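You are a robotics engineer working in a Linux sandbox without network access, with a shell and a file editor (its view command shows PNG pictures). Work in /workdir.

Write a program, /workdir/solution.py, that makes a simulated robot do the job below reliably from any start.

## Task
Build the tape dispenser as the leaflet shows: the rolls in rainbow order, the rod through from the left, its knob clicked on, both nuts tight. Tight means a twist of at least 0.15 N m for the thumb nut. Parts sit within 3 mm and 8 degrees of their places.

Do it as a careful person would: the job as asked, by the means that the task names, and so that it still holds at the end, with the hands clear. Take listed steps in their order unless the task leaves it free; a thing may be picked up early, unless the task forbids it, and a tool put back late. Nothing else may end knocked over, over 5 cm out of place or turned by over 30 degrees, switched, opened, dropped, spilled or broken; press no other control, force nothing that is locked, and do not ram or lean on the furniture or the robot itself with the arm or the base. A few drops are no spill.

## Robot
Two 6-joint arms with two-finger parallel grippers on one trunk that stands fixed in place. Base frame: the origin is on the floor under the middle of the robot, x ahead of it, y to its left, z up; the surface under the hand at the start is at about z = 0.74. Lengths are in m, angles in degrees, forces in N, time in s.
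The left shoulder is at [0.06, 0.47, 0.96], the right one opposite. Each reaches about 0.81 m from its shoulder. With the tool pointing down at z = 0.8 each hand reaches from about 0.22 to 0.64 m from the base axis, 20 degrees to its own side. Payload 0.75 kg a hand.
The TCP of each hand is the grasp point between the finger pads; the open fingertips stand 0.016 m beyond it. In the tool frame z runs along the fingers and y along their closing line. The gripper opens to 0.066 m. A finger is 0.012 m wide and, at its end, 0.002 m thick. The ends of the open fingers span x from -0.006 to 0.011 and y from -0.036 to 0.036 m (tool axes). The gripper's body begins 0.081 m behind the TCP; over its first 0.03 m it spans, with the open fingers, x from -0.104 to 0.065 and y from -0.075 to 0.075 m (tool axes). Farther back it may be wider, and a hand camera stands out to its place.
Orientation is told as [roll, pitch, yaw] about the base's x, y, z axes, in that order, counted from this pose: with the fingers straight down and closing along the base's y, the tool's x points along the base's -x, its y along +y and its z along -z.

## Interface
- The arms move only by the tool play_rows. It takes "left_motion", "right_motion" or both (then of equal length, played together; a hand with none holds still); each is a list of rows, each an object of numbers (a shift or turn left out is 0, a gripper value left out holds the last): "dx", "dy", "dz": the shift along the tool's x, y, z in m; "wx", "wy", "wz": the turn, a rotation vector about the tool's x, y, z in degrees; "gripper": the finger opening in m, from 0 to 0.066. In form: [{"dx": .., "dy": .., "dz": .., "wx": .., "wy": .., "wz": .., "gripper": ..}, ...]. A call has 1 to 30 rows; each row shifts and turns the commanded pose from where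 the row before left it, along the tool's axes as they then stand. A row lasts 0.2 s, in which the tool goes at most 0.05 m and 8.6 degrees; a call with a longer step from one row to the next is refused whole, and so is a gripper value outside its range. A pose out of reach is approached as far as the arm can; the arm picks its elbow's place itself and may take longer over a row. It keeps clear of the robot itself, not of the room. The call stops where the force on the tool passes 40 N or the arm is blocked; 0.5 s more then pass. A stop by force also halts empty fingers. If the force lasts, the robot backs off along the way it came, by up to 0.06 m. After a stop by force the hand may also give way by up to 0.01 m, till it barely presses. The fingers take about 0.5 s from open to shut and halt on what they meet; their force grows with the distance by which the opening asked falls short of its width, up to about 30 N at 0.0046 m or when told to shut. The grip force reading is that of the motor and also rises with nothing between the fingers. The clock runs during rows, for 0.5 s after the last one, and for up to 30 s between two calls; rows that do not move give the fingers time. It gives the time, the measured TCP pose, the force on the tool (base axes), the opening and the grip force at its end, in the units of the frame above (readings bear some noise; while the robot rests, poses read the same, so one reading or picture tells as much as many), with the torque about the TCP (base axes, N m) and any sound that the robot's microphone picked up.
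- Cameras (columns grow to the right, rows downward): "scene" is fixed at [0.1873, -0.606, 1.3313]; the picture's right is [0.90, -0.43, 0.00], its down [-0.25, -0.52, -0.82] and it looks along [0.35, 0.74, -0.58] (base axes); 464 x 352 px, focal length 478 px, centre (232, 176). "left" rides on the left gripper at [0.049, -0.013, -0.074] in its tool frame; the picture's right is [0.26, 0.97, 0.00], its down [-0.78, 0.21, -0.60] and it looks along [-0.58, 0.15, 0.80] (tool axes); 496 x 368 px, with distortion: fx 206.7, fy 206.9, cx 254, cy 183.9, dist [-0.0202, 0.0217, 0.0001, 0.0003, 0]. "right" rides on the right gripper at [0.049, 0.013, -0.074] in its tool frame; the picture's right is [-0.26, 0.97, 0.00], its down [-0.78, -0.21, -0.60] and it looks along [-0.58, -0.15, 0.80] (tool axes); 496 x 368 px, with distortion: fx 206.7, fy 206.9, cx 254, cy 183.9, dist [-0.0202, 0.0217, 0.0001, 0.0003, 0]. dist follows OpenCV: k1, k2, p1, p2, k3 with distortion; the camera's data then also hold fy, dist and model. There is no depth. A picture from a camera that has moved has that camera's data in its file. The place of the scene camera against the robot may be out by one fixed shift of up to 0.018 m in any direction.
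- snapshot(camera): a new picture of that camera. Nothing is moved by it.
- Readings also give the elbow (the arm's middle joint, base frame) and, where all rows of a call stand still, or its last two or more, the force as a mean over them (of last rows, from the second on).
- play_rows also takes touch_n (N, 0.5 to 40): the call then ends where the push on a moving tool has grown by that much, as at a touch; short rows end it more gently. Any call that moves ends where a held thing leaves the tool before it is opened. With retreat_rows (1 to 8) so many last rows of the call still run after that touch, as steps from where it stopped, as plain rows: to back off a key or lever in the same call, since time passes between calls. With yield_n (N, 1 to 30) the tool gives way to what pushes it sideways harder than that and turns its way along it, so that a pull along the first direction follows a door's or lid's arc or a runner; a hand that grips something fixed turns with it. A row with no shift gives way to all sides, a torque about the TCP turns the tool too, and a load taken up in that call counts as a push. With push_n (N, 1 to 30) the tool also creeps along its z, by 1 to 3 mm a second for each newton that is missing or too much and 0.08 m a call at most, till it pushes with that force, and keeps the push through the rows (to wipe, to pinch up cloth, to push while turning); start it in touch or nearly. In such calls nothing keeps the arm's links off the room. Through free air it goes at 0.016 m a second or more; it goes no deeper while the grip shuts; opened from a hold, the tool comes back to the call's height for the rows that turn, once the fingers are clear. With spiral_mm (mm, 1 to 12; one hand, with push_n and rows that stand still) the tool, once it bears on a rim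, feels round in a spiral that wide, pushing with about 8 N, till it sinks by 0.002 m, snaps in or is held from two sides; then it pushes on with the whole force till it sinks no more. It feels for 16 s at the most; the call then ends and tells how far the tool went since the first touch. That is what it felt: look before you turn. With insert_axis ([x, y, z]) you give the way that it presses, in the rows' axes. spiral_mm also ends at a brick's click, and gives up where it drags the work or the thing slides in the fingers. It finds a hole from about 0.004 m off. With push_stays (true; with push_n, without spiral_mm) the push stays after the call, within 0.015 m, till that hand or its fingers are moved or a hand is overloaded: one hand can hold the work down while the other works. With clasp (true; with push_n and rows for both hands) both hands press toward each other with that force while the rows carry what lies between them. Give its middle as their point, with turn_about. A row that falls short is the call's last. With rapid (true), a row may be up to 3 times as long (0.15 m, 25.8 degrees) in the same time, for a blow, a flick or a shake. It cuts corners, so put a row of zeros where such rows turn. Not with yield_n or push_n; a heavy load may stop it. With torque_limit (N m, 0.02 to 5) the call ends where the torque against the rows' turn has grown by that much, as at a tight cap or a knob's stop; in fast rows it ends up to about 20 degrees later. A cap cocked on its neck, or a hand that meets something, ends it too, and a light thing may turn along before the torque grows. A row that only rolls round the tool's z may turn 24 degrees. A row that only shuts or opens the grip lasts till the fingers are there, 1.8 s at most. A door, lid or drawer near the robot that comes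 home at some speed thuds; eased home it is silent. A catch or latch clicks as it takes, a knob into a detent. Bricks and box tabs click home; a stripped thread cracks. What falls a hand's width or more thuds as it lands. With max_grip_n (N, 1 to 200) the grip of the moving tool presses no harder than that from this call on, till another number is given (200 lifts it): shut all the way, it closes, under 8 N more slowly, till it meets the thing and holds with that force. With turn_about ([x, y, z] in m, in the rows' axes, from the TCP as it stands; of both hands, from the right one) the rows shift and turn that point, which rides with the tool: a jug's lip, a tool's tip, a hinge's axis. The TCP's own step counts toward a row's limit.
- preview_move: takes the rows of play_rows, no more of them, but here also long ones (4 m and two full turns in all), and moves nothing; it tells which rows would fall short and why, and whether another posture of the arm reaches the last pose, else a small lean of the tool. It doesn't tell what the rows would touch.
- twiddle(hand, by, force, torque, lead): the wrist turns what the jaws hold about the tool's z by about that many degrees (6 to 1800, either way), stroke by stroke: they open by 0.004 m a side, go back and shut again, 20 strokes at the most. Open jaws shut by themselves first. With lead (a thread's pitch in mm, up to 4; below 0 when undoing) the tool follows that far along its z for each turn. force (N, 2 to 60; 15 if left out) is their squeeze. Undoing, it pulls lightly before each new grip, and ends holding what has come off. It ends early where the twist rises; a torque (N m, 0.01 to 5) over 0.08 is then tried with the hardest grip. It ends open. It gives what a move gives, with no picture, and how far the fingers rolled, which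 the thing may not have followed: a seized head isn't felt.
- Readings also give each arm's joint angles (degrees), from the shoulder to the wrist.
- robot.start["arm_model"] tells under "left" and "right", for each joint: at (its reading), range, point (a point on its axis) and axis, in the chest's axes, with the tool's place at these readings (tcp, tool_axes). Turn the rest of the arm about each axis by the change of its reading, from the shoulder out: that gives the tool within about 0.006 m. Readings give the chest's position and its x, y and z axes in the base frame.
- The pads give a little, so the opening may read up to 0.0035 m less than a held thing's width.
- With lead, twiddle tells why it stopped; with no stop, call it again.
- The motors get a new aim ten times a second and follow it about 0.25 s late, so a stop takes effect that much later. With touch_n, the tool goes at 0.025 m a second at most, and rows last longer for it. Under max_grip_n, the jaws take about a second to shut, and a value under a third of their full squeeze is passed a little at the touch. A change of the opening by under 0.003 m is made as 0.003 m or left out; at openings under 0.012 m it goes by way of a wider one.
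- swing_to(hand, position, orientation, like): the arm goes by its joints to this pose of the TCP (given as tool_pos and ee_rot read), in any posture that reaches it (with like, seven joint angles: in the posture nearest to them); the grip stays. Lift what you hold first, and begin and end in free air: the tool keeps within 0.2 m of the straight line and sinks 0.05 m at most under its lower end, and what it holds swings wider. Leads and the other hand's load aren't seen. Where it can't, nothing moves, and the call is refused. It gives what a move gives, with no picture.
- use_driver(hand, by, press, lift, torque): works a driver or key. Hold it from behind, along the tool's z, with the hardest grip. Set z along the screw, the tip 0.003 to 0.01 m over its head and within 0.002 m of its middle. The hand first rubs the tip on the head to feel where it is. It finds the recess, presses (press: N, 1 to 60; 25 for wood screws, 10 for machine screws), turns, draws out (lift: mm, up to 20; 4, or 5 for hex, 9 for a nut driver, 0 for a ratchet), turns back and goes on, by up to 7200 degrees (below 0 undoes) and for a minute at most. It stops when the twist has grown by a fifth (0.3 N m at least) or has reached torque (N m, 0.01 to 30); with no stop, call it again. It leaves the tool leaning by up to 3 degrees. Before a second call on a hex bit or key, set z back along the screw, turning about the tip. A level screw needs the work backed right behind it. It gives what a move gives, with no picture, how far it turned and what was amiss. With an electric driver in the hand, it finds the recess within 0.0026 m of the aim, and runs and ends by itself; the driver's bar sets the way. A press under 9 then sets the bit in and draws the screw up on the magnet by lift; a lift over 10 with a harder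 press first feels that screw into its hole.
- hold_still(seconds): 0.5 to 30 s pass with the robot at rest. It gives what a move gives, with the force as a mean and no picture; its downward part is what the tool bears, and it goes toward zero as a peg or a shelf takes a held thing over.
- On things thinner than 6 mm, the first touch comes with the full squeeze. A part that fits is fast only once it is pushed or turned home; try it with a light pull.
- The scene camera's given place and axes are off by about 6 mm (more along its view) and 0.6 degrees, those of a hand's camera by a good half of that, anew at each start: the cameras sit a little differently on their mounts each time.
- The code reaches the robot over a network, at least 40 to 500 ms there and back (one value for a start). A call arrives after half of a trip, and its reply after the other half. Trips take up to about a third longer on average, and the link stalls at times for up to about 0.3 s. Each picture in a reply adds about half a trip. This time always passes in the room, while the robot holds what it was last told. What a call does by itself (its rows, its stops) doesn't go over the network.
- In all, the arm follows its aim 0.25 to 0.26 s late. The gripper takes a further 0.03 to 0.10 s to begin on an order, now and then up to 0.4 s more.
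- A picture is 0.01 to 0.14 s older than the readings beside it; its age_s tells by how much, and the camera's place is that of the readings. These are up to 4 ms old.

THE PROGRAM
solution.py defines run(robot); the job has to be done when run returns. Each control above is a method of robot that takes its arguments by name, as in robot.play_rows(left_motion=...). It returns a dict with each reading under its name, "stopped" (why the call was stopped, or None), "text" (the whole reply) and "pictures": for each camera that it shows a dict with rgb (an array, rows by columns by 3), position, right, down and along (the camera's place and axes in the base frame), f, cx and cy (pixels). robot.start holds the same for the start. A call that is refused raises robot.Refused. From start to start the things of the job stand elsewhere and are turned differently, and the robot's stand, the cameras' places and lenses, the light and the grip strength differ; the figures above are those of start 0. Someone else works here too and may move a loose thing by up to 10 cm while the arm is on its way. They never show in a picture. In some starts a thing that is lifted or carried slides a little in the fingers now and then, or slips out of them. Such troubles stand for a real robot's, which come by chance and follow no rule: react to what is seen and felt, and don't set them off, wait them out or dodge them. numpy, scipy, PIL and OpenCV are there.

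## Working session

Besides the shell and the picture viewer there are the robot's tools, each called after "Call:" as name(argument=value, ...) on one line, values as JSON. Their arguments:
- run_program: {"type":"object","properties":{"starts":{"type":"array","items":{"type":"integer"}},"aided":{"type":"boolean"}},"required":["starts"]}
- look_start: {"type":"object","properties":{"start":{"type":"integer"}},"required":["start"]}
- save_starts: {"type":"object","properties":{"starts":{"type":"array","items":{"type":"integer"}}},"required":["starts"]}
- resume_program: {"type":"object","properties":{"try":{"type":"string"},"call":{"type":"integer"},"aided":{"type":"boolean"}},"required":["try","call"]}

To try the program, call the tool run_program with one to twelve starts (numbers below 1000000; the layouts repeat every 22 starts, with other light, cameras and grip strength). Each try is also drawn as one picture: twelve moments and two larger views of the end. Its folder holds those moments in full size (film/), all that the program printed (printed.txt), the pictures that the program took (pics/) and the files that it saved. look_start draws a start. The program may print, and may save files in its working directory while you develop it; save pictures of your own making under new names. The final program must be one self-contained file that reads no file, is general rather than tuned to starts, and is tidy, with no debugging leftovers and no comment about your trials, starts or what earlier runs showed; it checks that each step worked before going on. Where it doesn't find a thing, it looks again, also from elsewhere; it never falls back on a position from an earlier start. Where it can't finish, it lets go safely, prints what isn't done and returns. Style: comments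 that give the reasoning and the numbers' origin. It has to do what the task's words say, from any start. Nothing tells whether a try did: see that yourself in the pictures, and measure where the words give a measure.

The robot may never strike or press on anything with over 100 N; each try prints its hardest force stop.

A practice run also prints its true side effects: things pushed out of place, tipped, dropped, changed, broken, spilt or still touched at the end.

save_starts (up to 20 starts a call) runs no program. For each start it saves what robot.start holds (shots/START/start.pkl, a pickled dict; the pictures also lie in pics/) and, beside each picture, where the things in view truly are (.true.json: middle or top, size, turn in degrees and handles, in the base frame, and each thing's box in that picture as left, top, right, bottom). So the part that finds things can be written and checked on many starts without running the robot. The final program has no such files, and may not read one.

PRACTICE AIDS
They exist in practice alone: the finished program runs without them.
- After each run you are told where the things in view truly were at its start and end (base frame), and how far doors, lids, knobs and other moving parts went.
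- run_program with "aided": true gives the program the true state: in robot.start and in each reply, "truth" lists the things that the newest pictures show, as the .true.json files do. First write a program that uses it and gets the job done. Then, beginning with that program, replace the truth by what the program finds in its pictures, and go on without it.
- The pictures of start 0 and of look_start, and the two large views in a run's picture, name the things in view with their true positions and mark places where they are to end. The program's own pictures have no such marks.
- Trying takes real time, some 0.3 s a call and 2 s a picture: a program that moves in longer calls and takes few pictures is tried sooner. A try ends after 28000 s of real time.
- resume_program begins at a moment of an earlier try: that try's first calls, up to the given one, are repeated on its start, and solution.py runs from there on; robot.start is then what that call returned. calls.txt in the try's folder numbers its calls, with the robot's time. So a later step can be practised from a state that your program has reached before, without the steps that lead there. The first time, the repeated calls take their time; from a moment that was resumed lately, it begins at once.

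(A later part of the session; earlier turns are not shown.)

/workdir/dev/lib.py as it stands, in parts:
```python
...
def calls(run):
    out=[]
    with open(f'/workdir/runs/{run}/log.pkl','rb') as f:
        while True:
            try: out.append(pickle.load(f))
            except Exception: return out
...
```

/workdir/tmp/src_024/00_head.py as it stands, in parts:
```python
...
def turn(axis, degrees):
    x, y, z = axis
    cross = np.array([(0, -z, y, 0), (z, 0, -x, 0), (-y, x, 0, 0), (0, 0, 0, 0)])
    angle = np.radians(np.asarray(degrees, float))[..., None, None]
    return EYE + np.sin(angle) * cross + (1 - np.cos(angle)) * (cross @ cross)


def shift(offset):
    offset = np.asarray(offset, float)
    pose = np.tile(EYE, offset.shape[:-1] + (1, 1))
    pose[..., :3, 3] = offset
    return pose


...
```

```bash
cd /workdir && cat tmp/nuts.py; cat > tmp/ny.py <<'E'
import sys; sys.path.insert(0,'/workdir/dev')
from lib import *
for d in sorted(sum((glob.glob('runs/%s_*'%r) for r in sys.argv[1:]),[])):
    L=calls(d[5:]); b=None; out={-1:[],1:[]}
    for n,l in enumerate(L):
        T=l['r'].get('truth',[])
        b=next((t for t in T if t['name']=='dispenser base'),b)
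        for t in T:
            if 'nut' in t['name'] and t['centre'][2]>.78:
                B=shift(np.r_[b['centre'][:2],TABLE])@turn(Z,b['yaw']); p=(inv(B)@shift(t['centre']))[:3,3]/MM
                if abs(abs(p[0])-70)<4 and abs(p[1]+42)<4 and p[2]<56:
                    e=(round(p[2]),round(t['yaw']-b['yaw'])%360); o=out[int(np.sign(p[0]))]
                    if not o or o[-1][1]!=e: o.append((n,e))
    for k,o in out.items(): print(d[5:8],d[14:],k,' '.join('%d:%d/%d'%(n,*e) for n,e in o))
E
python tmp/ny.py 024 | cut -c1-260
```

```text
import sys; sys.path.insert(0,'/workdir/dev')
from lib import *
for d in sorted(glob.glob('runs/%s_*'%sys.argv[1])):
    L=calls(d[5:]); print(d[5:],'heard:',[(n,l['r']['heard']) for n,l in enumerate(L) if l['r'].get('heard')])
    def by(n): return next(t for k in range(n,-1,-1) for t in L[k]['r'].get('truth',[]) if t['name']=='dispenser base')
    for n,l in enumerate(L):
        if l['k'].get('torque_limit',0)>.3:
            a='right' if 'right_motion' in l['k'] else 'left'
            print('  ',n,a[0],'q6',[L[k]['r'][a+'_joint angles'][6] for k in range(n-2,n+2)],'tz',[L[k]['r'][a+'_wrist_torque'][2] for k in range(n-3,n+2)],'yaw',[by(k)['yaw'] for k in (n-3,n-2,n,n+5)],'stop' if l['r']['stopped'] else '----')
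024 43 -1 
024 43 1 
024 44 -1 
024 44 1 
024 46 -1 
024 46 1 
024 51 -1 
024 51 1 
024 53 -1 
024 53 1 
024 55 -1 
024 55 1 
024 56 -1 
024 56 1 
024 57 -1 
024 57 1 
024 63 -1 
024 63 1 
024 69 -1 
024 69 1 
024 76 -1 
024 76 1 
024 81 -1 
024 81 1 
```

```bash
cd /workdir && cat dev/rec.py; python - <<'E'
import sys; sys.path.insert(0,'/workdir/dev')
from lib import *
L=calls('024_start76')
for n in (797,798,799,803,930):
    print(n,L[n]['name'],[t['name'][:6] for t in L[n]['r'].get('truth',[])])
import collections
print([(n,t) for n,l in enumerate(L) for t in l['r'].get('truth',[]) if 'nut' in t['name']][-2:])
print(L[796]['r'].get('text'))
E
ls runs/024_start76/pics | head -5; ls runs/024_start76/pics | wc -l
```

```text
"""Wraps the robot to log every call (dev only)."""
import pickle,time,sys,numpy as np
class Rec:
    def __init__(s,robot):
        s._r=robot; s.start=robot.start; s.Refused=robot.Refused; s.n=0; s.f=open('log.pkl','wb'); s.last=robot.start; s.truth=robot.start.get('truth',[])
        pickle.dump(dict(name='start',k={},r=robot.start),s.f)
    def __getattr__(s,name):
        def call(**k):
            r=getattr(s._r,name)(**k); s.n+=1
            if 'left_tool_pos' in r: s.last=r
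            if 'truth' in r: s.truth=r['truth']
            pickle.dump(dict(name=name,k=k,r={a:b for a,b in r.items() if a!='pictures'}),s.f); s.f.flush()
            extra={a:b for a,b in r.items() if not any(a.endswith(e) for e in ('tool_pos','ee_rot','force','torque','width','angles','elbow','position','axes','text','truth','pictures','time_s','z of','taken')) and b is not None and not a.startswith(('stops so','stopped in'))}
            if extra: print(f'   #{s.n}',name,str(extra)[:120],flush=True)
            return r
        return call
797 play_rows ['dispen', 'end pl', 'end pl', 'divide', 'divide', 'divide', 'divide', 'divide', 'spotte', 'spotte', 'spotte', 'spotte', 'spotte', 'spotte', 'dispen', 'tear b']
798 play_rows ['dispen', 'end pl', 'end pl', 'divide', 'divide', 'divide', 'divide', 'divide', 'spotte', 'spotte', 'spotte', 'spotte', 'spotte', 'spotte', 'dispen', 'tear b']
799 play_rows ['dispen', 'end pl', 'end pl', 'divide', 'divide', 'divide', 'divide', 'divide', 'spotte', 'spotte', 'spotte', 'spotte', 'spotte', 'spotte', 'dispen', 'tear b']
803 snapshot ['dispen', 'end pl', 'end pl', 'divide', 'divide', 'divide', 'divide', 'divide', 'spotte', 'spotte', 'spotte', 'spotte', 'spotte', 'spotte', 'dispen', 'tear b']
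930 play_rows ['dispen', 'end pl', 'end pl', 'divide', 'divide', 'divide', 'divide', 'divide', 'spotte', 'spotte', 'spotte', 'spotte', 'spotte', 'spotte', 'dispen', 'tear b']
[]
time_s: 1486.3
left_tool_pos: [0.2987, 0.4507, 1.0341]
left_ee_rot: [0.1, -5.4, -5.0]
left_force: [-0.8, -0.7, -0.3]
left_wrist_torque: [0.0, 0.02, 0.01]
left_width: 0.0659
left_grip_force: 0.0
left_joint angles: [4.7, -26.1, 0.0, 120.4, -0.1, 80.3, -0.3]
left_elbow: [-0.018, 0.4759, 1.256]
right_tool_pos: [0.2536, -0.1073, 0.8003]
right_ee_rot: [-0.3, -0.3, 19.8]
right_force: [-1.7, -2.4, 0.5]
right_wrist_torque: [0.43, -0.23, -0.13]
right_width: 0.0226
right_grip_force: 24.6
right_joint angles: [62.1, 26.8, 0.0, 105.3, -0.5, 47.9, 42.6]
right_elbow: [0.1479, -0.304, 1.2011]
right joints allow a turn about the tool's z of: [130.0, -210.0]
chest position: [-0.0001, 0.0001, 0.9601]
chest axes: [[1.0, 0.0, 0.0001], [0.0, 1.0, 0.0], [-0.0001, 0.0, 1.0]]
stopped in row 22 (right hand): the torque grew by the amount asked; the commanded pose is now the measured one
000_left.json
000_left.png
000_right.json
000_right.png
000_scene.json
544
```

```bash
cd /workdir && cat > tmp/nw.py <<'E'
import sys; sys.path.insert(0,'/workdir/dev')
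from lib import *
for d in sorted(glob.glob('runs/%s_*'%sys.argv[1])):
    L=calls(d[5:]); out=[]
    for n,l in enumerate(L):
        if 0<l['k'].get('torque_limit',0)<.3 and not L[n-1]['k'].get('torque_limit'):
            a='right' if 'right_motion' in l['k'] else 'left'; m=n
            while L[m+1]['k'].get('torque_limit')==l['k']['torque_limit']: m+=1
            out.append('%s%.1f/%.0f>%.1f/%.0f%s'%(a[0],L[n-1]['r'][a+'_width']/MM,L[n-1]['r'][a+'_grip_force'],L[m]['r'][a+'_width']/MM,L[m]['r'][a+'_grip_force'],'!' if L[m]['r']['stopped'] else ''))
    print(d[14:],' '.join(out[:16]))
E
python tmp/nw.py 024 | head -8
```

```text
43 r22.6/26>22.4/26 r23.4/26>22.4/26 r23.9/26>23.9/27 r22.4/26>22.1/26 r23.9/26>23.9/26 r22.6/26>22.4/26 r23.9/26>23.9/26 r22.6/26>22.4/26! r22.4/26>22.1/26 r23.9/26>23.9/26 r22.4/26>22.4/26 r23.9/26>23.7/26 r23.4/26>22.1/26 r23.9/27>23.9/26 r23.4/26>22.1/26 r23.9/26>22.6/26!
44 l24.0/22>24.0/22 l22.6/22>22.4/22 l23.8/22>23.8/22 l22.7/23>22.6/22 l23.8/22>23.8/22 l22.7/22>22.4/22 l23.8/22>22.4/22 l24.0/22>22.4/22! l23.2/22>22.6/22 l23.7/22>22.2/22 l24.0/22>24.0/22 l22.4/23>22.2/22 l24.0/22>23.8/22 l22.6/22>22.4/22 l23.8/23>23.8/22 l22.7/22>22.6/22!
46 l23.8/29>23.8/29 l23.4/29>22.4/29 l23.8/29>23.8/29 l23.2/29>22.2/29 l23.9/29>23.9/29 l22.2/29>22.2/29 l23.9/29>23.9/30 l22.2/29>22.2/29! l22.2/29>22.2/29! r23.6/29>22.2/29 r23.9/29>23.9/29 r22.4/29>22.2/29 r23.8/29>23.8/29 r22.4/29>22.2/30 r23.8/29>23.8/29 r23.4/29>22.2/29
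51 r22.1/33>22.1/33 r23.7/33>23.7/33 r22.4/33>22.1/33 r23.7/33>23.7/33 r22.4/33>22.1/33 r23.7/33>23.7/33 r22.4/33>22.1/33 r23.7/33>22.1/33! l23.7/33>23.7/32 l22.1/33>22.1/33 l23.7/33>23.7/32 l22.1/33>22.1/33 l23.7/33>23.7/33 l22.1/33>22.1/33 l23.7/33>23.7/33 l22.4/33>22.1/33!
53 r23.5/32>23.5/32 r22.4/32>22.1/32 r23.8/32>23.8/32 r22.4/32>22.1/33 r23.8/32>23.8/32 r22.7/32>22.4/32 r23.8/32>23.5/32 r22.7/32>22.4/32! r23.8/32>22.1/32! l22.7/32>22.7/32 l23.2/32>22.1/32 l23.8/32>23.8/32 l22.1/32>22.1/32 l23.8/32>23.8/32 l22.7/31>22.1/32 l23.8/32>23.8/32
55 
56 r24.0/25>24.0/25 r22.2/25>22.2/25 r24.0/25>24.0/25 r22.4/25>22.2/25 r24.0/25>24.0/25 r22.7/25>22.2/25 r24.0/25>23.8/25 r23.1/25>22.9/25! r23.8/25>22.2/25 r24.0/25>24.0/25 r22.4/25>22.2/25 r23.8/25>23.8/25 r23.3/25>22.4/25 r23.8/25>22.4/25 r24.0/25>24.0/25 r22.2/25>22.2/25!
57 r22.4/31>22.1/31 r23.8/31>23.8/31 r23.2/31>22.1/31 r23.8/31>23.5/31 r23.5/31>22.1/31 r23.8/31>23.8/32 r22.4/31>22.1/31 r23.8/31>22.4/31! l22.4/31>22.4/31! r22.1/31>22.1/31 r23.8/31>23.8/30 r22.4/31>22.4/32 r23.8/31>22.4/32 r24.0/31>24.0/30 r22.1/31>22.1/31 r23.8/32>23.8/31
```

```bash
cd /workdir && ls -d runs/01[5-9]* runs/02[0]*; grep -n "twist\|torque" runs/017*/out.txt | cut -c1-170 | head -60
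```

```text
runs/015_start16
runs/015_start4
runs/015_start9
runs/016_start0
runs/016_start1
runs/016_start3
runs/017_start0
runs/017_start1
runs/017_start11
runs/017_start18
runs/017_start2
runs/017_start5
runs/017_start7
runs/017_start9
runs/018_start0
runs/018_start11
runs/018_start12
runs/018_start13
runs/018_start19
runs/018_start2
runs/018_start7
runs/018_start9
runs/019_start23
runs/019_start25
runs/019_start26
runs/019_start27
runs/019_start28
runs/019_start30
runs/019_start32
runs/019_start36
runs/019_start37
runs/019_start38
runs/019_start39
runs/019_start40
runs/020_start22
runs/020_start31
runs/017_start11/out.txt:49:#167       twist 290 q6 -130 [-0.19, -0.04, 0.08] [1.6 -0.8 10.3]
runs/017_start11/out.txt:50:#171       twist -290 q6 160 [-0.14, -0.18, -0.09] [0.1 0.1 -1.2]
runs/017_start11/out.txt:53:#177       twist 290 q6 -130 [-0.35, -0.14, 0.09] [-1.2 1.9 7.3]
runs/017_start11/out.txt:54:#181       twist -290 q6 160 [-0.05, 0.07, 0.05] [-0.5 1.3 -2.6]
runs/017_start11/out.txt:57:#188       twist 290 q6 -130 [-0.35, -0.16, 0.1] [0.5 0.9 7.7]
runs/017_start11/out.txt:58:#192       twist -290 q6 160 [-0.27, -0.2, -0.05] [-2.5 3.7 -0.8]
runs/017_start11/out.txt:61:#197       twist 290 q6 -130 [0.3, 0.04, 0.02] [4.1 -6.4 11.3]
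runs/017_start11/out.txt:62:#201       twist -290 q6 160 [0.09, -0.01, -0.02] [0.6 -2.4 0.0]
runs/017_start11/out.txt:65:#206       twist 290 q6 -130 [0.12, 0.07, 0.13] [4.7 -5.8 10.4]
runs/017_start11/out.txt:66:#210       twist -291 q6 160 [0.1, 0.02, -0.06] [2.5 -2.2 0.6]
runs/017_start11/out.txt:69:#219       twist 290 q6 -131 [0.06, 0.04, -0.01] [4.7 -9.5 12.0]
runs/017_start11/out.txt:70:#223       twist -291 q6 159 [-0.29, -0.22, -0.05] [-1.9 3.0 -1.3]
runs/017_start11/out.txt:73:#230       twist 290 q6 -131 [0.33, 0.01, 0.01] [1.9 -2.2 9.1]
runs/017_start11/out.txt:74:#234       twist -291 q6 160 [0.18, 0.17, 0.07] [0.5 0.5 -0.8]
runs/017_start11/out.txt:77:   #240 play_rows {'stopped': 'stopped in row 22 (left hand): the torque grew by the amount asked; the commanded pose is now the measured one'
runs/017_start11/out.txt:78:#240       twist 290 q6 -8 [-0.16, -0.16, -0.19] [0.1 1.0 -0.2]
runs/017_start11/out.txt:79:   #242 play_rows {'stopped': 'stopped in row 12 (left hand): the torque grew by the amount asked; the commanded pose is now the measured one'
runs/017_start11/out.txt:80:#242       twist 30 q6 -21 [-0.04, -0.19, -0.06] [1.5 -2.9 -0.2]
runs/017_start11/out.txt:86:#259       twist 290 q6 130 [0.45, -0.18, 0.07] [-3.2 -5.1 6.4]
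runs/017_start11/out.txt:87:#263       twist -290 q6 -160 [0.04, 0.02, -0.02] [3.5 6.0 -1.8]
runs/017_start11/out.txt:90:#272       twist 290 q6 129 [0.36, -0.14, 0.12] [-3.3 -5.5 6.9]
runs/017_start11/out.txt:91:#276       twist -290 q6 -160 [0.18, 0.02, -0.04] [-1.3 -2.0 -1.7]
runs/017_start11/out.txt:94:#283       twist 290 q6 130 [-0.29, 0.23, 0.01] [5.3 10.5 12.1]
runs/017_start11/out.txt:95:#287       twist -290 q6 -160 [-0.04, 0.08, -0.09] [4.0 8.9 -1.1]
runs/017_start11/out.txt:98:#292       twist 290 q6 130 [-0.36, 0.19, 0.04] [4.0 10.7 11.0]
runs/017_start11/out.txt:99:#296       twist -290 q6 -159 [0.08, 0.06, -0.03] [-0.7 0.0 -2.1]
runs/017_start11/out.txt:102:#302       twist 290 q6 131 [-0.08, 0.2, 0.02] [0.5 1.4 9.9]
runs/017_start11/out.txt:103:#306       twist -291 q6 -159 [0.17, 0.04, -0.06] [0.0 0.9 -0.8]
runs/017_start11/out.txt:107:#315       twist 290 q6 131 [-0.18, 0.07, 0.12] [0.4 2.7 9.8]
runs/017_start11/out.txt:108:#319       twist -291 q6 -160 [0.32, -0.26, 0.02] [-2.5 -4.1 -2.6]
runs/017_start11/out.txt:111:#325       twist 290 q6 131 [-0.36, 0.13, 0.1] [3.2 8.9 10.8]
runs/017_start11/out.txt:112:#329       twist -291 q6 -159 [0.3, -0.07, -0.04] [0.2 1.1 -2.4]
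runs/017_start11/out.txt:115:   #333 play_rows {'stopped': 'stopped in row 22 (right hand): the torque grew by the amount asked; the commanded pose is now the measured on
runs/017_start11/out.txt:116:#333       twist 290 q6 9 [-0.32, 0.07, -0.23] [2.0 5.1 0.5]
runs/017_start11/out.txt:117:   #335 play_rows {'stopped': 'stopped in row 21 (right hand): the torque grew by the amount asked; the commanded pose is now the measured on
runs/017_start11/out.txt:118:#335       twist 30 q6 34 [-0.29, 0.14, -0.18] [2.0 5.2 2.5]
runs/017_start7/out.txt:46:#154       twist 290 q6 129 [0.28, -0.09, 0.08] [-2.5 -2.3 8.3]
runs/017_start7/out.txt:47:#158       twist -289 q6 -159 [0.12, 0.01, -0.09] [-0.3 -1.3 -2.7]
runs/017_start7/out.txt:50:#165       twist 290 q6 130 [-0.04, -0.04, 0.07] [2.5 5.7 10.1]
runs/017_start7/out.txt:51:#169       twist -290 q6 -160 [-0.26, 0.02, 0.01] [2.1 5.5 -0.9]
runs/017_start7/out.txt:54:#178       twist 290 q6 130 [-0.21, 0.18, 0.06] [4.7 12.2 11.6]
runs/017_start7/out.txt:55:#182       twist -290 q6 -159 [0.1, -0.1, -0.01] [1.7 3.6 -1.9]
runs/017_start7/out.txt:58:#191       twist 290 q6 130 [-0.29, 0.06, 0.08] [6.7 13.7 9.2]
runs/017_start7/out.txt:59:#195       twist -290 q6 -160 [0.07, -0.11, 0.04] [0.1 -1.6 -1.8]
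runs/017_start7/out.txt:62:#204       twist 290 q6 129 [0.32, -0.33, 0.1] [0.5 -1.0 9.5]
runs/017_start7/out.txt:63:#208       twist -290 q6 -160 [-0.24, 0.01, 0.0] [2.0 6.0 -1.1]
runs/017_start7/out.txt:67:#214       twist 290 q6 130 [0.27, -0.25, 0.15] [-0.1 -0.4 10.9]
runs/017_start7/out.txt:68:#218       twist -290 q6 -160 [0.22, 0.0, -0.07] [-2.6 -4.0 -1.4]
runs/017_start7/out.txt:71:#225       twist 290 q6 130 [0.35, -0.3, 0.1] [-0.2 -0.7 9.2]
runs/017_start7/out.txt:72:#229       twist -290 q6 -160 [0.09, -0.11, 0.01] [2.0 4.7 -2.0]
runs/017_start7/out.txt:75:   #237 play_rows {'stopped': 'stopped in row 21 (right hand): the torque grew by the amount asked; the commanded pose is now the measured one'
runs/017_start7/out.txt:76:#237       twist 290 q6 -3 [0.22, -0.17, -0.1] [-0.7 -0.5 -0.2]
runs/017_start7/out.txt:77:   #239 play_rows {'stopped': 'stopped in row 12 (right hand): the torque grew by the amount asked; the commanded pose is now the measured one'
runs/017_start7/out.txt:78:#239       twist 30 q6 10 [0.24, -0.19, -0.05] [-0.9 0.1 -0.2]
runs/017_start7/out.txt:84:#265       twist 290 q6 128 [-0.13, 0.12, -0.04] [2.4 2.6 -0.1]
runs/017_start7/out.txt:85:#269       twist -288 q6 -160 [-0.1, -0.01, 0.07] [1.6 4.3 -6.3]
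runs/017_start7/out.txt:90:#278       twist 290 q6 128 [0.18, 0.01, -0.02] [4.0 6.4 -6.4]
runs/017_start7/out.txt:91:#282       twist -287 q6 -160 [-0.31, 0.15, -0.01] [5.0 9.9 -4.6]
runs/017_start7/out.txt:94:#291       twist 290 q6 127 [-0.05, -0.07, 0.1] [2.2 7.2 -5.2]
runs/017_start7/out.txt:95:#295       twist -286 q6 -160 [0.11, -0.08, 0.01] [2.7 6.6 -6.4]
```

```bash
cd /workdir && cat src/60_job*
```

```text
# ---------------------------------------------------------------------------- the job

ROUNDS = 24
NUT = 24 * MM
STROKE = np.linspace(-160, 130, 16)  # of the last joint, with some way left for the final twist
SINKING = 1.1  # so far (mm) a nut goes down in a stroke
# How far (mm) the rod is from home as its tip meets each plate.
MEETINGS = np.subtract(SLOTS, (4.5, 2, 2, 2, 2, 2, 4.5)) - SEATS["rod", "base"][0, 0, 3] / MM - ROD_TIP
ORDER = ["roll", "divider", "end plate", "rod", "knob", "bar", "nut"]  # as in the leaflet


class Job(Worker):
    """The steps of the leaflet."""

    def __init__(self, robot):
        super().__init__(robot)
        self.base = self.world.kit[0]
        self.station = None
        self.troubles = Trouble, robot.Refused, ValueError, IndexError  # the last two where a fit is left without data

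    def place_base(self):
        """Slide the base to where both hands can work on it, held by the web between two pockets."""
        grasps = GRASPS["base"]
        if len(self.world.all("rod", "knob")) < 2:
            raise Trouble("the rod or its knob is nowhere to be seen")
        for _ in range(6):
            way = Station(self.planner).best_way(self.station)
            self.station = way[-1]
            if Seat(None, self.station).has(self.base, 16, 8):
                return
            # A grip is good for as far along the way as its arm can follow.
            options = []
            for arm, grasp in itertools.product(self.arms, grasps.poses):
                tools = way[::3] @ grasp
                costs = self.planner.price(arm, tools, grasps.widths[0] + PLAY, lean_cost(tools), but=[self.base])
                costs[1:] += UNABLE * (np.abs(np.diff(arm.joints_for(tools), axis=0)).max(1) > 60)
                count = np.cumprod(costs < 16).sum()
                if count > 3:
                    options.append((costs[:count].max() - count, arm, grasp, way[:3 * count - 2]))
            if not options:
                raise Trouble("no hand can slide the base")
            _, arm, grasp, leg = min(options, key=lambda option: option[0])
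            trace("slide", arm.name, len(leg), len(way))
            self.park(self.planner.other(arm))
            self.take(arm, self.base, self.base.pose @ grasp, grasps.widths[0])
            self.go(arm, np.vstack([arm.joints, arm.joints_for(leg @ inv(self.base.local))]), 50)
            self.line_up(self.base, leg[-1], EYE, spread(4, 3))
            level = shift(np.r_[self.base.pose[:2, 3], TABLE]) @ turn(Z, np.degrees(np.arctan2(*self.base.pose[1::-1, 0])))
            self.release(self.base, Seat(None, level), [arm])
        raise Trouble("the base does not get to its place")

    def lay(self, thing, seat):
        """Put a thing down on the table."""
        up = inv(seat.pose) @ mm(z=50) @ seat.pose
        eyes = self.present(thing, seat, up, [(0, 0, 0), up[:3, 3] / MM])
        self.move(thing, mm(z=8) @ seat.pose)
        self.line_up(thing, mm(z=8) @ seat.pose, EYE, spread(1.5, 2))
        self.move(thing, seat.pose, 15)
        self.release(thing, seat, eyes)

    def seat_roll(self, roll, seat):
        """A roll sinks 5 mm into its pocket, which is 2 mm wider than it."""
        eyes = self.present(roll, seat, mm(z=48), [(0, 0, -15), (0, 0, 20), (0, 0, 48)], X)
        point, limits = mm(z=-18), spread((0.6, 1.5, 2), (20, 2, 1.5))
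        self.line_up(roll, seat.pose @ mm(z=48), point, 3 * limits)
        if self.feed(roll, seat, mm(z=9), -9 * Z, point, limits, eyes, yields=True):
            self.release(roll, seat, eyes)

    @staticmethod
    def low_side(thing, seat, axis, tilt):
        """Which end (+1 or -1 along an axis) of a tilted part is to go in first.

        If the arm reaches that far, it is the end away from the shoulder, as the arm drifts that way
        when it meets something. After a mishap the other end has its turn.
        """
        arm, sides = thing.parent, np.array([1, -1])
        costs = posture_cost(arm.joints_for(seat.pose @ turn(np.cross(Z, axis), sides * tilt) @ inv(thing.local)))
        outward = sides * (seat.pose[:3, :3] @ axis @ unit(seat.pose[:3, 3] - arm.shoulder))
        return sides[np.argmin(costs - 1.5 * outward * (-2) ** (thing.mishaps % 2))]

    def seat_plate(self, plate, seat):
        """A slot is 11 mm deep and has 0.8 mm of play both ways, so one corner goes in first and then finds the slot's end."""
        side = self.low_side(plate, seat, Y, 9)
        corner = mm(0, 25 * side, PLATE_FOOT)

        def dipped(depth, inset=4, tilt=9):
            return mm(0, -inset * side, 11 - depth) @ corner @ turn(X, -side * tilt) @ inv(corner)

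        eyes = self.present(plate, seat, dipped(-52), [(0, -22, -15), (0, 22, -15), (0, -15, 40), (0, 15, 40)], X)
        limits = spread((0.4, 1.5, 1.2), (2, 1.5, 0.7))
        self.move(plate, seat.pose @ dipped(-40))
        self.line_up(plate, seat.pose @ dipped(-40), corner, 3 * limits)
        for _ in range(4):
            if not self.feed(plate, seat, dipped(-2.5), -9 * Z, corner, limits, eyes):
                return
            self.move(plate, seat.pose @ [dipped(5, -1), dipped(5.5, -1, 1), dipped(7, -0.5, 0)], 15)
            trace("   plate", f1(tw(inv(seat.pose) @ plate.pose)))
            self.look(eyes, seat.carrier, plate)
            trace("   plate", f1(tw(inv(seat.pose) @ plate.pose)))
            if (inv(seat.pose) @ plate.pose @ mm(0, -25 * side, PLATE_FOOT))[2, 3] < (PLATE_FOOT + 9) * MM:
                return self.release(plate, seat, eyes)

    def seat_rod(self, rod, seat):
        """The holes leave the rod 0.9 mm all round. It is held till it lies balanced in them, and pushed the rest of the way.

        A hand that sinks levers the tip up, out of sight, and with it the plates. So the head is carried high and the tip aimed low.
        """
        spots, across = [(-84, 0, 0), (-105, 0, 0), (-150, 0, 0), (-70, -45, -15)], 1.7 * np.array([X, Z])  # from beside it
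        eyes = self.present(rod, seat, mm(RUN_UP["rod"]), spots, across, mm(MEETINGS[1] + 10))
        tip, limits = mm(ROD_TIP), spread((2, 0.6, 0.6), (20, 0.5, 0.5))
        meetings = MEETINGS[:7 if rod.mishaps % 2 else 5]  # if pushing has failed, it is held all the way
        for k, meeting in enumerate(meetings):
            if k == 2:
                eyes = self.observe(rod, seat, spots, across, mm(meetings[-1] + 10))
            if not any(self.feed(rod, seat, mm(meeting - 3, 0, height) @ tip @ turn(Y, 1) @ inv(tip), 13 * X, tip, limits, eyes, True, 2)
                       for height in ((-0.5, -2, 0, -3) if k else (0, 2, -1.5, 4, 6))):
                return
        self.release(rod, Seat(self.base, seat.local @ mm((inv(seat.pose) @ rod.pose)[0, 3] / MM, 0, -0.9)), eyes)
        arm = min(self.arms, key=lambda arm: self.planner.nudging(arm, rod, seat.pose).min())
        self.push_home(arm, rod)
        self.back_off(arm)
        for thing in self.world.all("rod", "roll", *PLATES):
            thing.fast = True

    def push_home(self, arm, rod):
        """Push the rod by its head with shut fingertips, one plate at a time, and leave them there."""
        home, other = Seat(self.base, SEATS["rod", "base"][0] @ mm(z=-0.9)), self.planner.other(arm)

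        def reached():
            return (inv(home.pose) @ rod.pose)[0, 3] / MM

        costs = self.planner.nudging(arm, rod, home.pose, other.solids(other.joints, other.width) if self.world.load(other) else ())
        if costs.min() >= UNABLE:
            raise Trouble("no hand can get behind the rod")
        nudge = NUDGES[costs.argmin()]
        self.grip(arm, 0)
        self.travel(arm, home.pose @ mm(reached() - 15) @ nudge)
        spots = carry(home.pose, mm((reached() - 91, -84, -40), (0, 0, -45), (0, 0, -15))[:, :3, 3])
        eyes = self.watch(arm, spots, [home.pose @ nudge], home.pose[None, :3, 0])
        self.look(eyes, self.base, rod)
        self.settle(arm, home.pose @ mm(reached() - 6) @ nudge, TIPS, spread(1.5, 3))
        for stop in [meeting + 8 for meeting in MEETINGS if meeting + 5 > reached()] + [1]:
            self.glide(arm, home.pose @ mm(stop) @ nudge, 15)
            pushed = (inv(home.pose) @ arm.pose @ inv(nudge) @ mm(-ROD_TIP))[0, 3] / MM + ROD_TIP
            self.world.set(rod, home.pose @ mm(min(pushed, 0)), ANYHOW / 50, self.base)
            self.look(eyes, self.base, rod)
            trace("   pushed to %.1f of %.1f, seen" % (pushed, stop), f1(tw(inv(home.pose) @ rod.pose)), f1(arm.force))
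            if reached() < stop - 5:
                self.back_off(arm)
                raise Trouble("the rod does not slide through")

    def back_off(self, arm):
        self.glide(arm, shift(-12 * MM * self.base.pose[:3, 0]) @ arm.pose, 30, free=True)
        self.glide(arm, above(arm.pose), 50, free=True)
        self.grip(arm, WIDE)

    def seat_knob(self, knob, seat):
        """The rod's tip stands 12 mm out of the last plate. The other hand backs its head against the push."""
        arm, backer = knob.parent, self.planner.other(knob.parent)
        self.present(knob, seat, mm(RUN_UP["knob"]), [(-3, 0, 0), (32, 0, 0), (-20, -45, -15)])
        self.push_home(backer, self.world.all("rod")[0])
        try:
            self.sounds = ""
            self.feed(knob, seat, mm(15, 0, -0.9), -10 * X, mm(-10), spread((2, 0.5, 0.5), (20, 1, 1)), self.arms, tries=4)
            knob.fast = self.squeeze(arm, backer)
        finally:
            self.back_off(backer)
        if knob.fast:
            self.release(knob, seat, [arm])

    def squeeze(self, pusher, backer):
        """Press the knob and the rod together, harder step by step, and tell whether it has clicked.

        It takes 9 N as the joints are asked for it, and the grip slides from 15 N on. Pressing makes the hands
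        climb, with the rod and the plates, so they bear down as well.
        """
        axis, clicked = self.base.pose[:3, 0], False
        pushes = {pusher: -axis, backer: axis}
        homes = {arm: arm.pose for arm in pushes}
        trims = {arm: 0 * Z for arm in pushes}
        for newtons in range(3, 15, 2):
            drifts = {arm: (arm.pose @ TIPS - homes[arm] @ TIPS)[:3, 3] for arm in pushes}
            closed = np.mean([drifts[arm] @ push for arm, push in pushes.items()])
            for arm, drift in drifts.items():
                trims[arm] -= 0.7 * (drift - drift @ axis * axis)
            reply = self.press({arm: newtons * (push - 0.25 * Z) for arm, push in pushes.items()},
                               {arm: shift(trims[arm] + closed * push) @ homes[arm] for arm, push in pushes.items()})
            trace("   squeeze", newtons, *(f1(self.base.pose[:3, :3].T @ v) for arm in pushes for v in (arm.force, (arm.pose - homes[arm])[:3, 3] / MM)))
            clicked = "snap" in self.sounds or "click" in self.sounds
            if clicked or reply["stopped"]:
                break
        for newtons in (4, 0):
            self.press({arm: -newtons * Z for arm in pushes})
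        return clicked

    def seat_bar(self, bar, seat):
        """The holes leave the studs 0.7 mm all round, so they are found one after the other, with the bar tilted."""
        side = self.low_side(bar, seat, X, 4.5)
        first, second = mm(side * np.flip(STUDS), 0, -6)

        def dipped(depth):  # the second hole stands 11 mm higher
            return mm(z=STUD_TOP - COLLAR_TOP - depth) @ first @ turn(Y, 4.5 * side) @ inv(first)

        eyes = self.present(bar, seat, dipped(-14), [(x, 0, 20) for x in STUDS])
        limits = spread((0.45, 0.45, 1.2), (2, 0.6, 0.4))
        if (self.feed(bar, seat, dipped(-2.5), -8.5 * Z, first, limits, eyes, yields=True)
                and self.feed(bar, seat, dipped(8.5), -8.5 * Z, second, limits, eyes, yields=True)):
            self.move(bar, seat.pose @ mm(z=(12, 1)), 15)
            self.release(bar, seat, eyes)

    def seat_nut(self, nut, seat):
        """A nut meets its stud 14 mm above its seat, and slides on till the thread takes, 6 mm above it."""
        eyes = self.present(nut, seat, mm(z=28), [(0, 0, 0), (0, 0, 6), (0, 0, 28)])
        if self.feed(nut, seat, mm(z=16.5), -9.5 * Z, mm(z=-7.5), spread((0.4, 0.4, 1.2), (1, 1, 30)), eyes):
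            self.world.all("bar")[0].fast = True
            self.release(nut, Seat(self.base, seat.local @ mm(z=6)), eyes)

    def put(self, thing, seat):
        """Each way of fitting lets go only if it has worked."""
        fit = {"roll": self.seat_roll, "divider": self.seat_plate, "end plate": self.seat_plate, "rod": self.seat_rod,
               "knob": self.seat_knob, "bar": self.seat_bar, "nut": self.seat_nut}[thing.kind] if seat.carrier else self.lay
        fit(thing, seat)
        if thing.parent in self.arms:
            raise Trouble(f"the {thing.name} does not go home")

    def clear_beam(self):
        """Draw the base away from the robot by the bar, if it has come too near for the nuts to be turned."""
        lack = NEAREST_STUD - (self.base.pose @ SEATS["nut", "base"])[:, 0, 3].min()
        for bar in self.world.all("bar") * int(lack > 0):
            arm, (costs, tools) = min(self.planner.takes(bar).items(), key=lambda take: take[1][0].min())
            self.take(arm, bar, tools[costs.argmin()], GRASPS["bar"].widths[costs.argmin()])
            away = shift((lack + 0.01) * X)
            self.move(bar, away @ bar.pose, 20)
            self.world.set(self.base, away @ self.base.pose, ON_TABLE)
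            self.release(bar, Seat(self.base, SEATS["bar", "base"][0]), [arm])

    def tighten(self, nut, seat):
        """Run a nut down with strokes of the last joint, whose axis is brought onto the nut's."""
        def tools(arm):
            joints = np.tile(arm.joints_for(shift(nut.pose[:3, 3]) @ mm(z=FINGERTIP) @ TOOL_DOWN), (len(STROKE), 1))
            joints[:, 5] = arm.side * STROKE
            return arm.pose_at(joints)

        self.clear_beam()
        arm = min(self.arms, key=lambda arm: self.planner.price(arm, tools(arm), NUT + PLAY, but=[nut]).mean()
                  + self.world.random.uniform(0, 2 * nut.mishaps))
        self.errand = nut, seat
        self.park(self.planner.other(arm))
        self.travel(arm, above(tools(arm)[0]))
        self.look([arm], self.base, nut)
        height = (inv(seat.pose) @ nut.pose)[2, 3] / MM
        self.descend(arm, nut, tools(arm)[0], NUT)
        for _ in range(14):
            self.settle(arm, tools(arm)[0], mm(z=FINGERTIP), spread((0.8, 0.8, 1.2), (0.8, 0.8, 10)))
            if norm((arm.pose @ TIPS - tools(arm)[0] @ TIPS)[:3, 3]) > 2.2 * MM:  # the jaws' edges would flip it away
                self.glide(arm, mm(z=(8, 0)) @ tools(arm)[0], 30)
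                continue
            self.grip(arm, 0, max_grip_n=200)
            if arm.width < NUT - 4 * MM:
                break
            trace("   stroke", f1(tw(inv(seat.pose) @ nut.pose)[:3]), "hand", f1(tw(inv(tools(arm)[0]) @ arm.pose)), "%.1f" % (arm.width / MM))
            held = shift((inv(arm.pose) @ nut.pose)[:3, 3] * (1, 0, 1))
            self.press({arm: -5 * Z})
            seated = self.twist(arm, STROKE[-1], 8 if height > 1.5 else 4, torque_limit=0.2)
            if seated:
                self.press({arm: -12 * Z})
                # Weak jaws may slide before the limit is reached; up to 0.17 N m of their reading is the wrist's friction.
                nut.fast = (self.twist(arm, min(arm.side * arm.joints[5] + 35, HIGHEST[5]), 1.5, torque_limit=0.35)
                            or arm.torque[2] > 0.33)
            self.press({arm: 0 * Z})
            # The base is light, so it has followed the hand.
            height = 0 if seated else max(height - SINKING, 0)
            self.world.set(self.base, shift((arm.pose @ held - seat.pose)[:3, 3] * (1, 1, 0)) @ self.base.pose, ON_TABLE / 4)
            self.world.set(nut, seat.pose @ mm(z=height), ANYHOW / 50, self.base)
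            if seated:
                break
            self.grip(arm, NUT + PLAY)
            self.twist(arm, STROKE[0], 8)
            self.look([arm], nut)
        self.let_go(arm, arm.width + 6 * MM)
        self.look([arm], nut)
        trace("   nut", f1(tw(inv(seat.pose) @ nut.pose)[:3]))
        nut.fast = nut.fast and seat.has(nut, 2.8, 15)
        if not nut.fast:
            raise Trouble("a nut is not tight yet")

    def twist(self, arm, end, step, **options):
        """Roll the last joint to an angle, counted clockwise, by a step a row. Tells whether the torque stopped it."""
        degrees = end - arm.side * arm.joints[5]
        rolls = np.linspace(0, degrees, int(abs(degrees) / step) + 2)[1:]
        reply = self.play({arm: arm.inverse(arm.command) + np.outer(rolls, arm.side * np.eye(6)[5])}, **options)
        trace("      twist %.0f" % degrees, "q6 %.0f" % arm.joints[5], reply[arm.name + "_wrist_torque"], f1(arm.force))
        return "torque" in str(reply["stopped"])

    def open_seats(self, kind):
        """The seats on the base that still lack their part of this kind, and the parts that are not in place."""
        seats, things = [], self.world.all(kind)
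        for number, local in enumerate(SEATS[kind, "base"]):
            seat = Seat(self.base, local)
            there = [thing for thing in things if thing.parent is self.base and thing.number in (None, number)
                     and (seat.has(thing, 13, 30) if thing.fast or kind == "nut" else seat.has(thing) and kind not in RUN_UP)]
            if there:
                things.remove(there[0])
            else:
                seats.append(seat)
        return seats, things

    def fetch(self, kind, seats, things):
        """Bring one part to its seat, or at least to where it can be taken better."""
        if not things:
            raise Trouble(f"a {kind} is nowhere to be seen")
        things = [thing for thing in things if self.base.shape.hulls[0].distance(
            (inv(self.base.pose) @ thing.pose)[:3, 3] * (1, 1, 0)) < 10 * MM] or things  # what lies on the base is in the way
        if kind == "roll":
            # A roll whose pocket holds another one has to wait for that to go. One that lies on the table
            # may need an awkward grasp, so it goes in while it has no neighbours.
            free = [roll for roll in things if not any(
                Seat(self.base, SEATS[kind, "base"][roll.number]).has(other, 15, 181) for other in things if other is not roll)]
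            thing = min(free or things, key=lambda roll: 2 * DETOUR * bool(roll.parent)
                        + min(take[0].min() for take in self.planner.takes(roll).values()))
            seat = Seat(self.base, SEATS[kind, "base"][thing.number])
        else:
            thing, seat = self.planner.pairing(things, seats)
        for _ in range(4):
            cost, arm, tool, width, place = self.planner.transfer(thing, seat)
            trace("fetch", thing.name, arm.name, "%.1f" % cost, "lean %.0f" % tilt_of(tool), "to", place and place.carrier and place.carrier.name, place and f1(place.local[:3, 3] / MM))
            if cost >= UNABLE:
                raise Trouble(f"no hand can take the {thing.name}")
            self.errand = thing, place
            self.take(arm, thing, tool, width)
            self.withdraw(arm, 15)
            if place is None:
                self.shed(thing)
                raise Trouble(f"the {thing.name} had to be laid out anew")
            self.put(thing, place)
            if place is seat:
                return

    def step(self):
        """Do the first thing that is not done. False if there is none."""
        for seat, nut in itertools.product(SEATS["nut", "base"], self.world.all("nut")):
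            if not nut.fast and Seat(self.base, seat).has(nut, 13, 30):
                self.tighten(nut, Seat(self.base, seat))
                return True
        for kind in ORDER:
            seats, things = self.open_seats(kind)
            if seats:
                self.fetch(kind, seats, things)
                return True
        return False

    def withdraw(self, arm, farther=0):
        """Take a hand out of the work, with the part that it holds, by the way it came."""
        thing = self.world.load(arm)

        def engaged():
            """The way (mm) that the rod or the knob has to go to be clear of the base, or 0."""
            offset = (inv(self.base.pose @ SEATS[thing.kind, "base"][0]) @ thing.pose)[:3, 3] / MM
            return (RUN_UP[thing.kind] - offset[0]) * (norm(offset[1:]) < 15 and -0.2 < offset[0] / RUN_UP[thing.kind] < 0.93)

        stuck = thing is self.base
        if thing and thing.kind in RUN_UP and engaged():
            self.glide(arm, shift(engaged() * MM * self.base.pose[:3, 0]) @ arm.pose, 20, free=True)
            stuck = abs(engaged()) > 22
        if stuck:
            self.world.forget(thing)
            self.let_go(arm, arm.width + 6 * MM)
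        if farther or arm.pose[2, 3] < TABLE + 0.085:
            self.glide(arm, mm(z=farther) @ above(arm.pose), 40, free=True)

    def unload(self, thing, attempt):
        """Get rid of a part that is still held after some trouble: in its place, else where it can be taken anew."""
        if attempt > 3:
            return self.shed(thing)
        if attempt == 2:
            self.survey()
        places = [self.errand[1]] if attempt < 3 else self.planner.stopovers(thing)
        places = [place for place in places if place and place.carrier in (None, *self.world.things)]
        cost, place, _ = self.planner.setting(thing, places) if places else (UNABLE, None, None)
        return self.put(thing, place) if cost < UNABLE else self.unload(thing, attempt + 1)

    def shed(self, thing):
        """Lower a part onto the bare mat as it hangs in the hand, without needing to see it."""
        arm, hanging = thing.parent, thing.pose.copy()
        hanging[:3, 3] = 0
        hanging[2, 3] = -carry(hanging, thing.shape.inset(0))[:, 2].min()
        for margin in (0.04, 0.02, 0.005):
            tools = self.planner.free_spots(thing, hanging, np.arange(0, 360, 45), margin) @ inv(thing.local)
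            costs = self.planner.price(arm, tools, WIDE, 20 * norm(tools[:, :2, 3] - (0.4, 0)))
            if costs.min(initial=UNABLE) < UNABLE:
                self.travel(arm, mm(z=50) @ tools[costs.argmin()])
                self.glide(arm, tools[costs.argmin()], 20)
                self.world.forget(thing)
                return self.let_go(arm, WIDE)
        raise Trouble(f"there is no room to put the {thing.name} down")

    def build(self):
        """Work through the leaflet. After any trouble, and at the end, everything is looked over anew."""
        attempt = 0
        for _ in range(ROUNDS):
            try:
                for arm in sorted(self.arms, key=lambda arm: bool(self.world.load(arm))):
                    self.withdraw(arm)
                    if self.world.load(self.planner.other(arm)):
                        with suppress(Trouble):
                            self.park(arm)
                for thing in filter(None, map(self.world.load, self.arms)):
                    attempt += 1
                    self.unload(thing, attempt)
                attempt = 0
                self.survey()
                trace_state(self, "survey")
                if self.base not in self.world.things:
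                    raise Trouble("the base is nowhere to be seen")
                if not any(thing.parent is self.base for thing in self.world.things):
                    self.place_base()
                if not self.step():
                    return
                for _ in KIT * 2:
                    trace_state(self, "")
                    if not self.step():
                        break
            except self.troubles as trouble:
                print("Looking again:", trouble)
                trace_trouble(self, trouble)
                if self.errand:
                    self.errand[0].mishaps += 1

    def leave(self):
        """Put down what is still held, take the hands away, and tell what is not done."""
        for arm in self.arms:
            with suppress(*self.troubles):
                self.withdraw(arm)
                if self.world.load(arm):
                    self.shed(self.world.load(arm))
                self.park(arm)
        undone = [f"{len(seats)} x {kind} not in place" for kind in ORDER for seats in self.open_seats(kind)[:1] if seats]
        undone += ["a nut not tight" for thing in self.world.kit if thing.kind == "nut" and not thing.fast]
        print("Not done: " + ", ".join(undone) if undone else "The dispenser is built.")


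def run(robot):
    job = Job(robot)
    job.build()
    job.leave()
```

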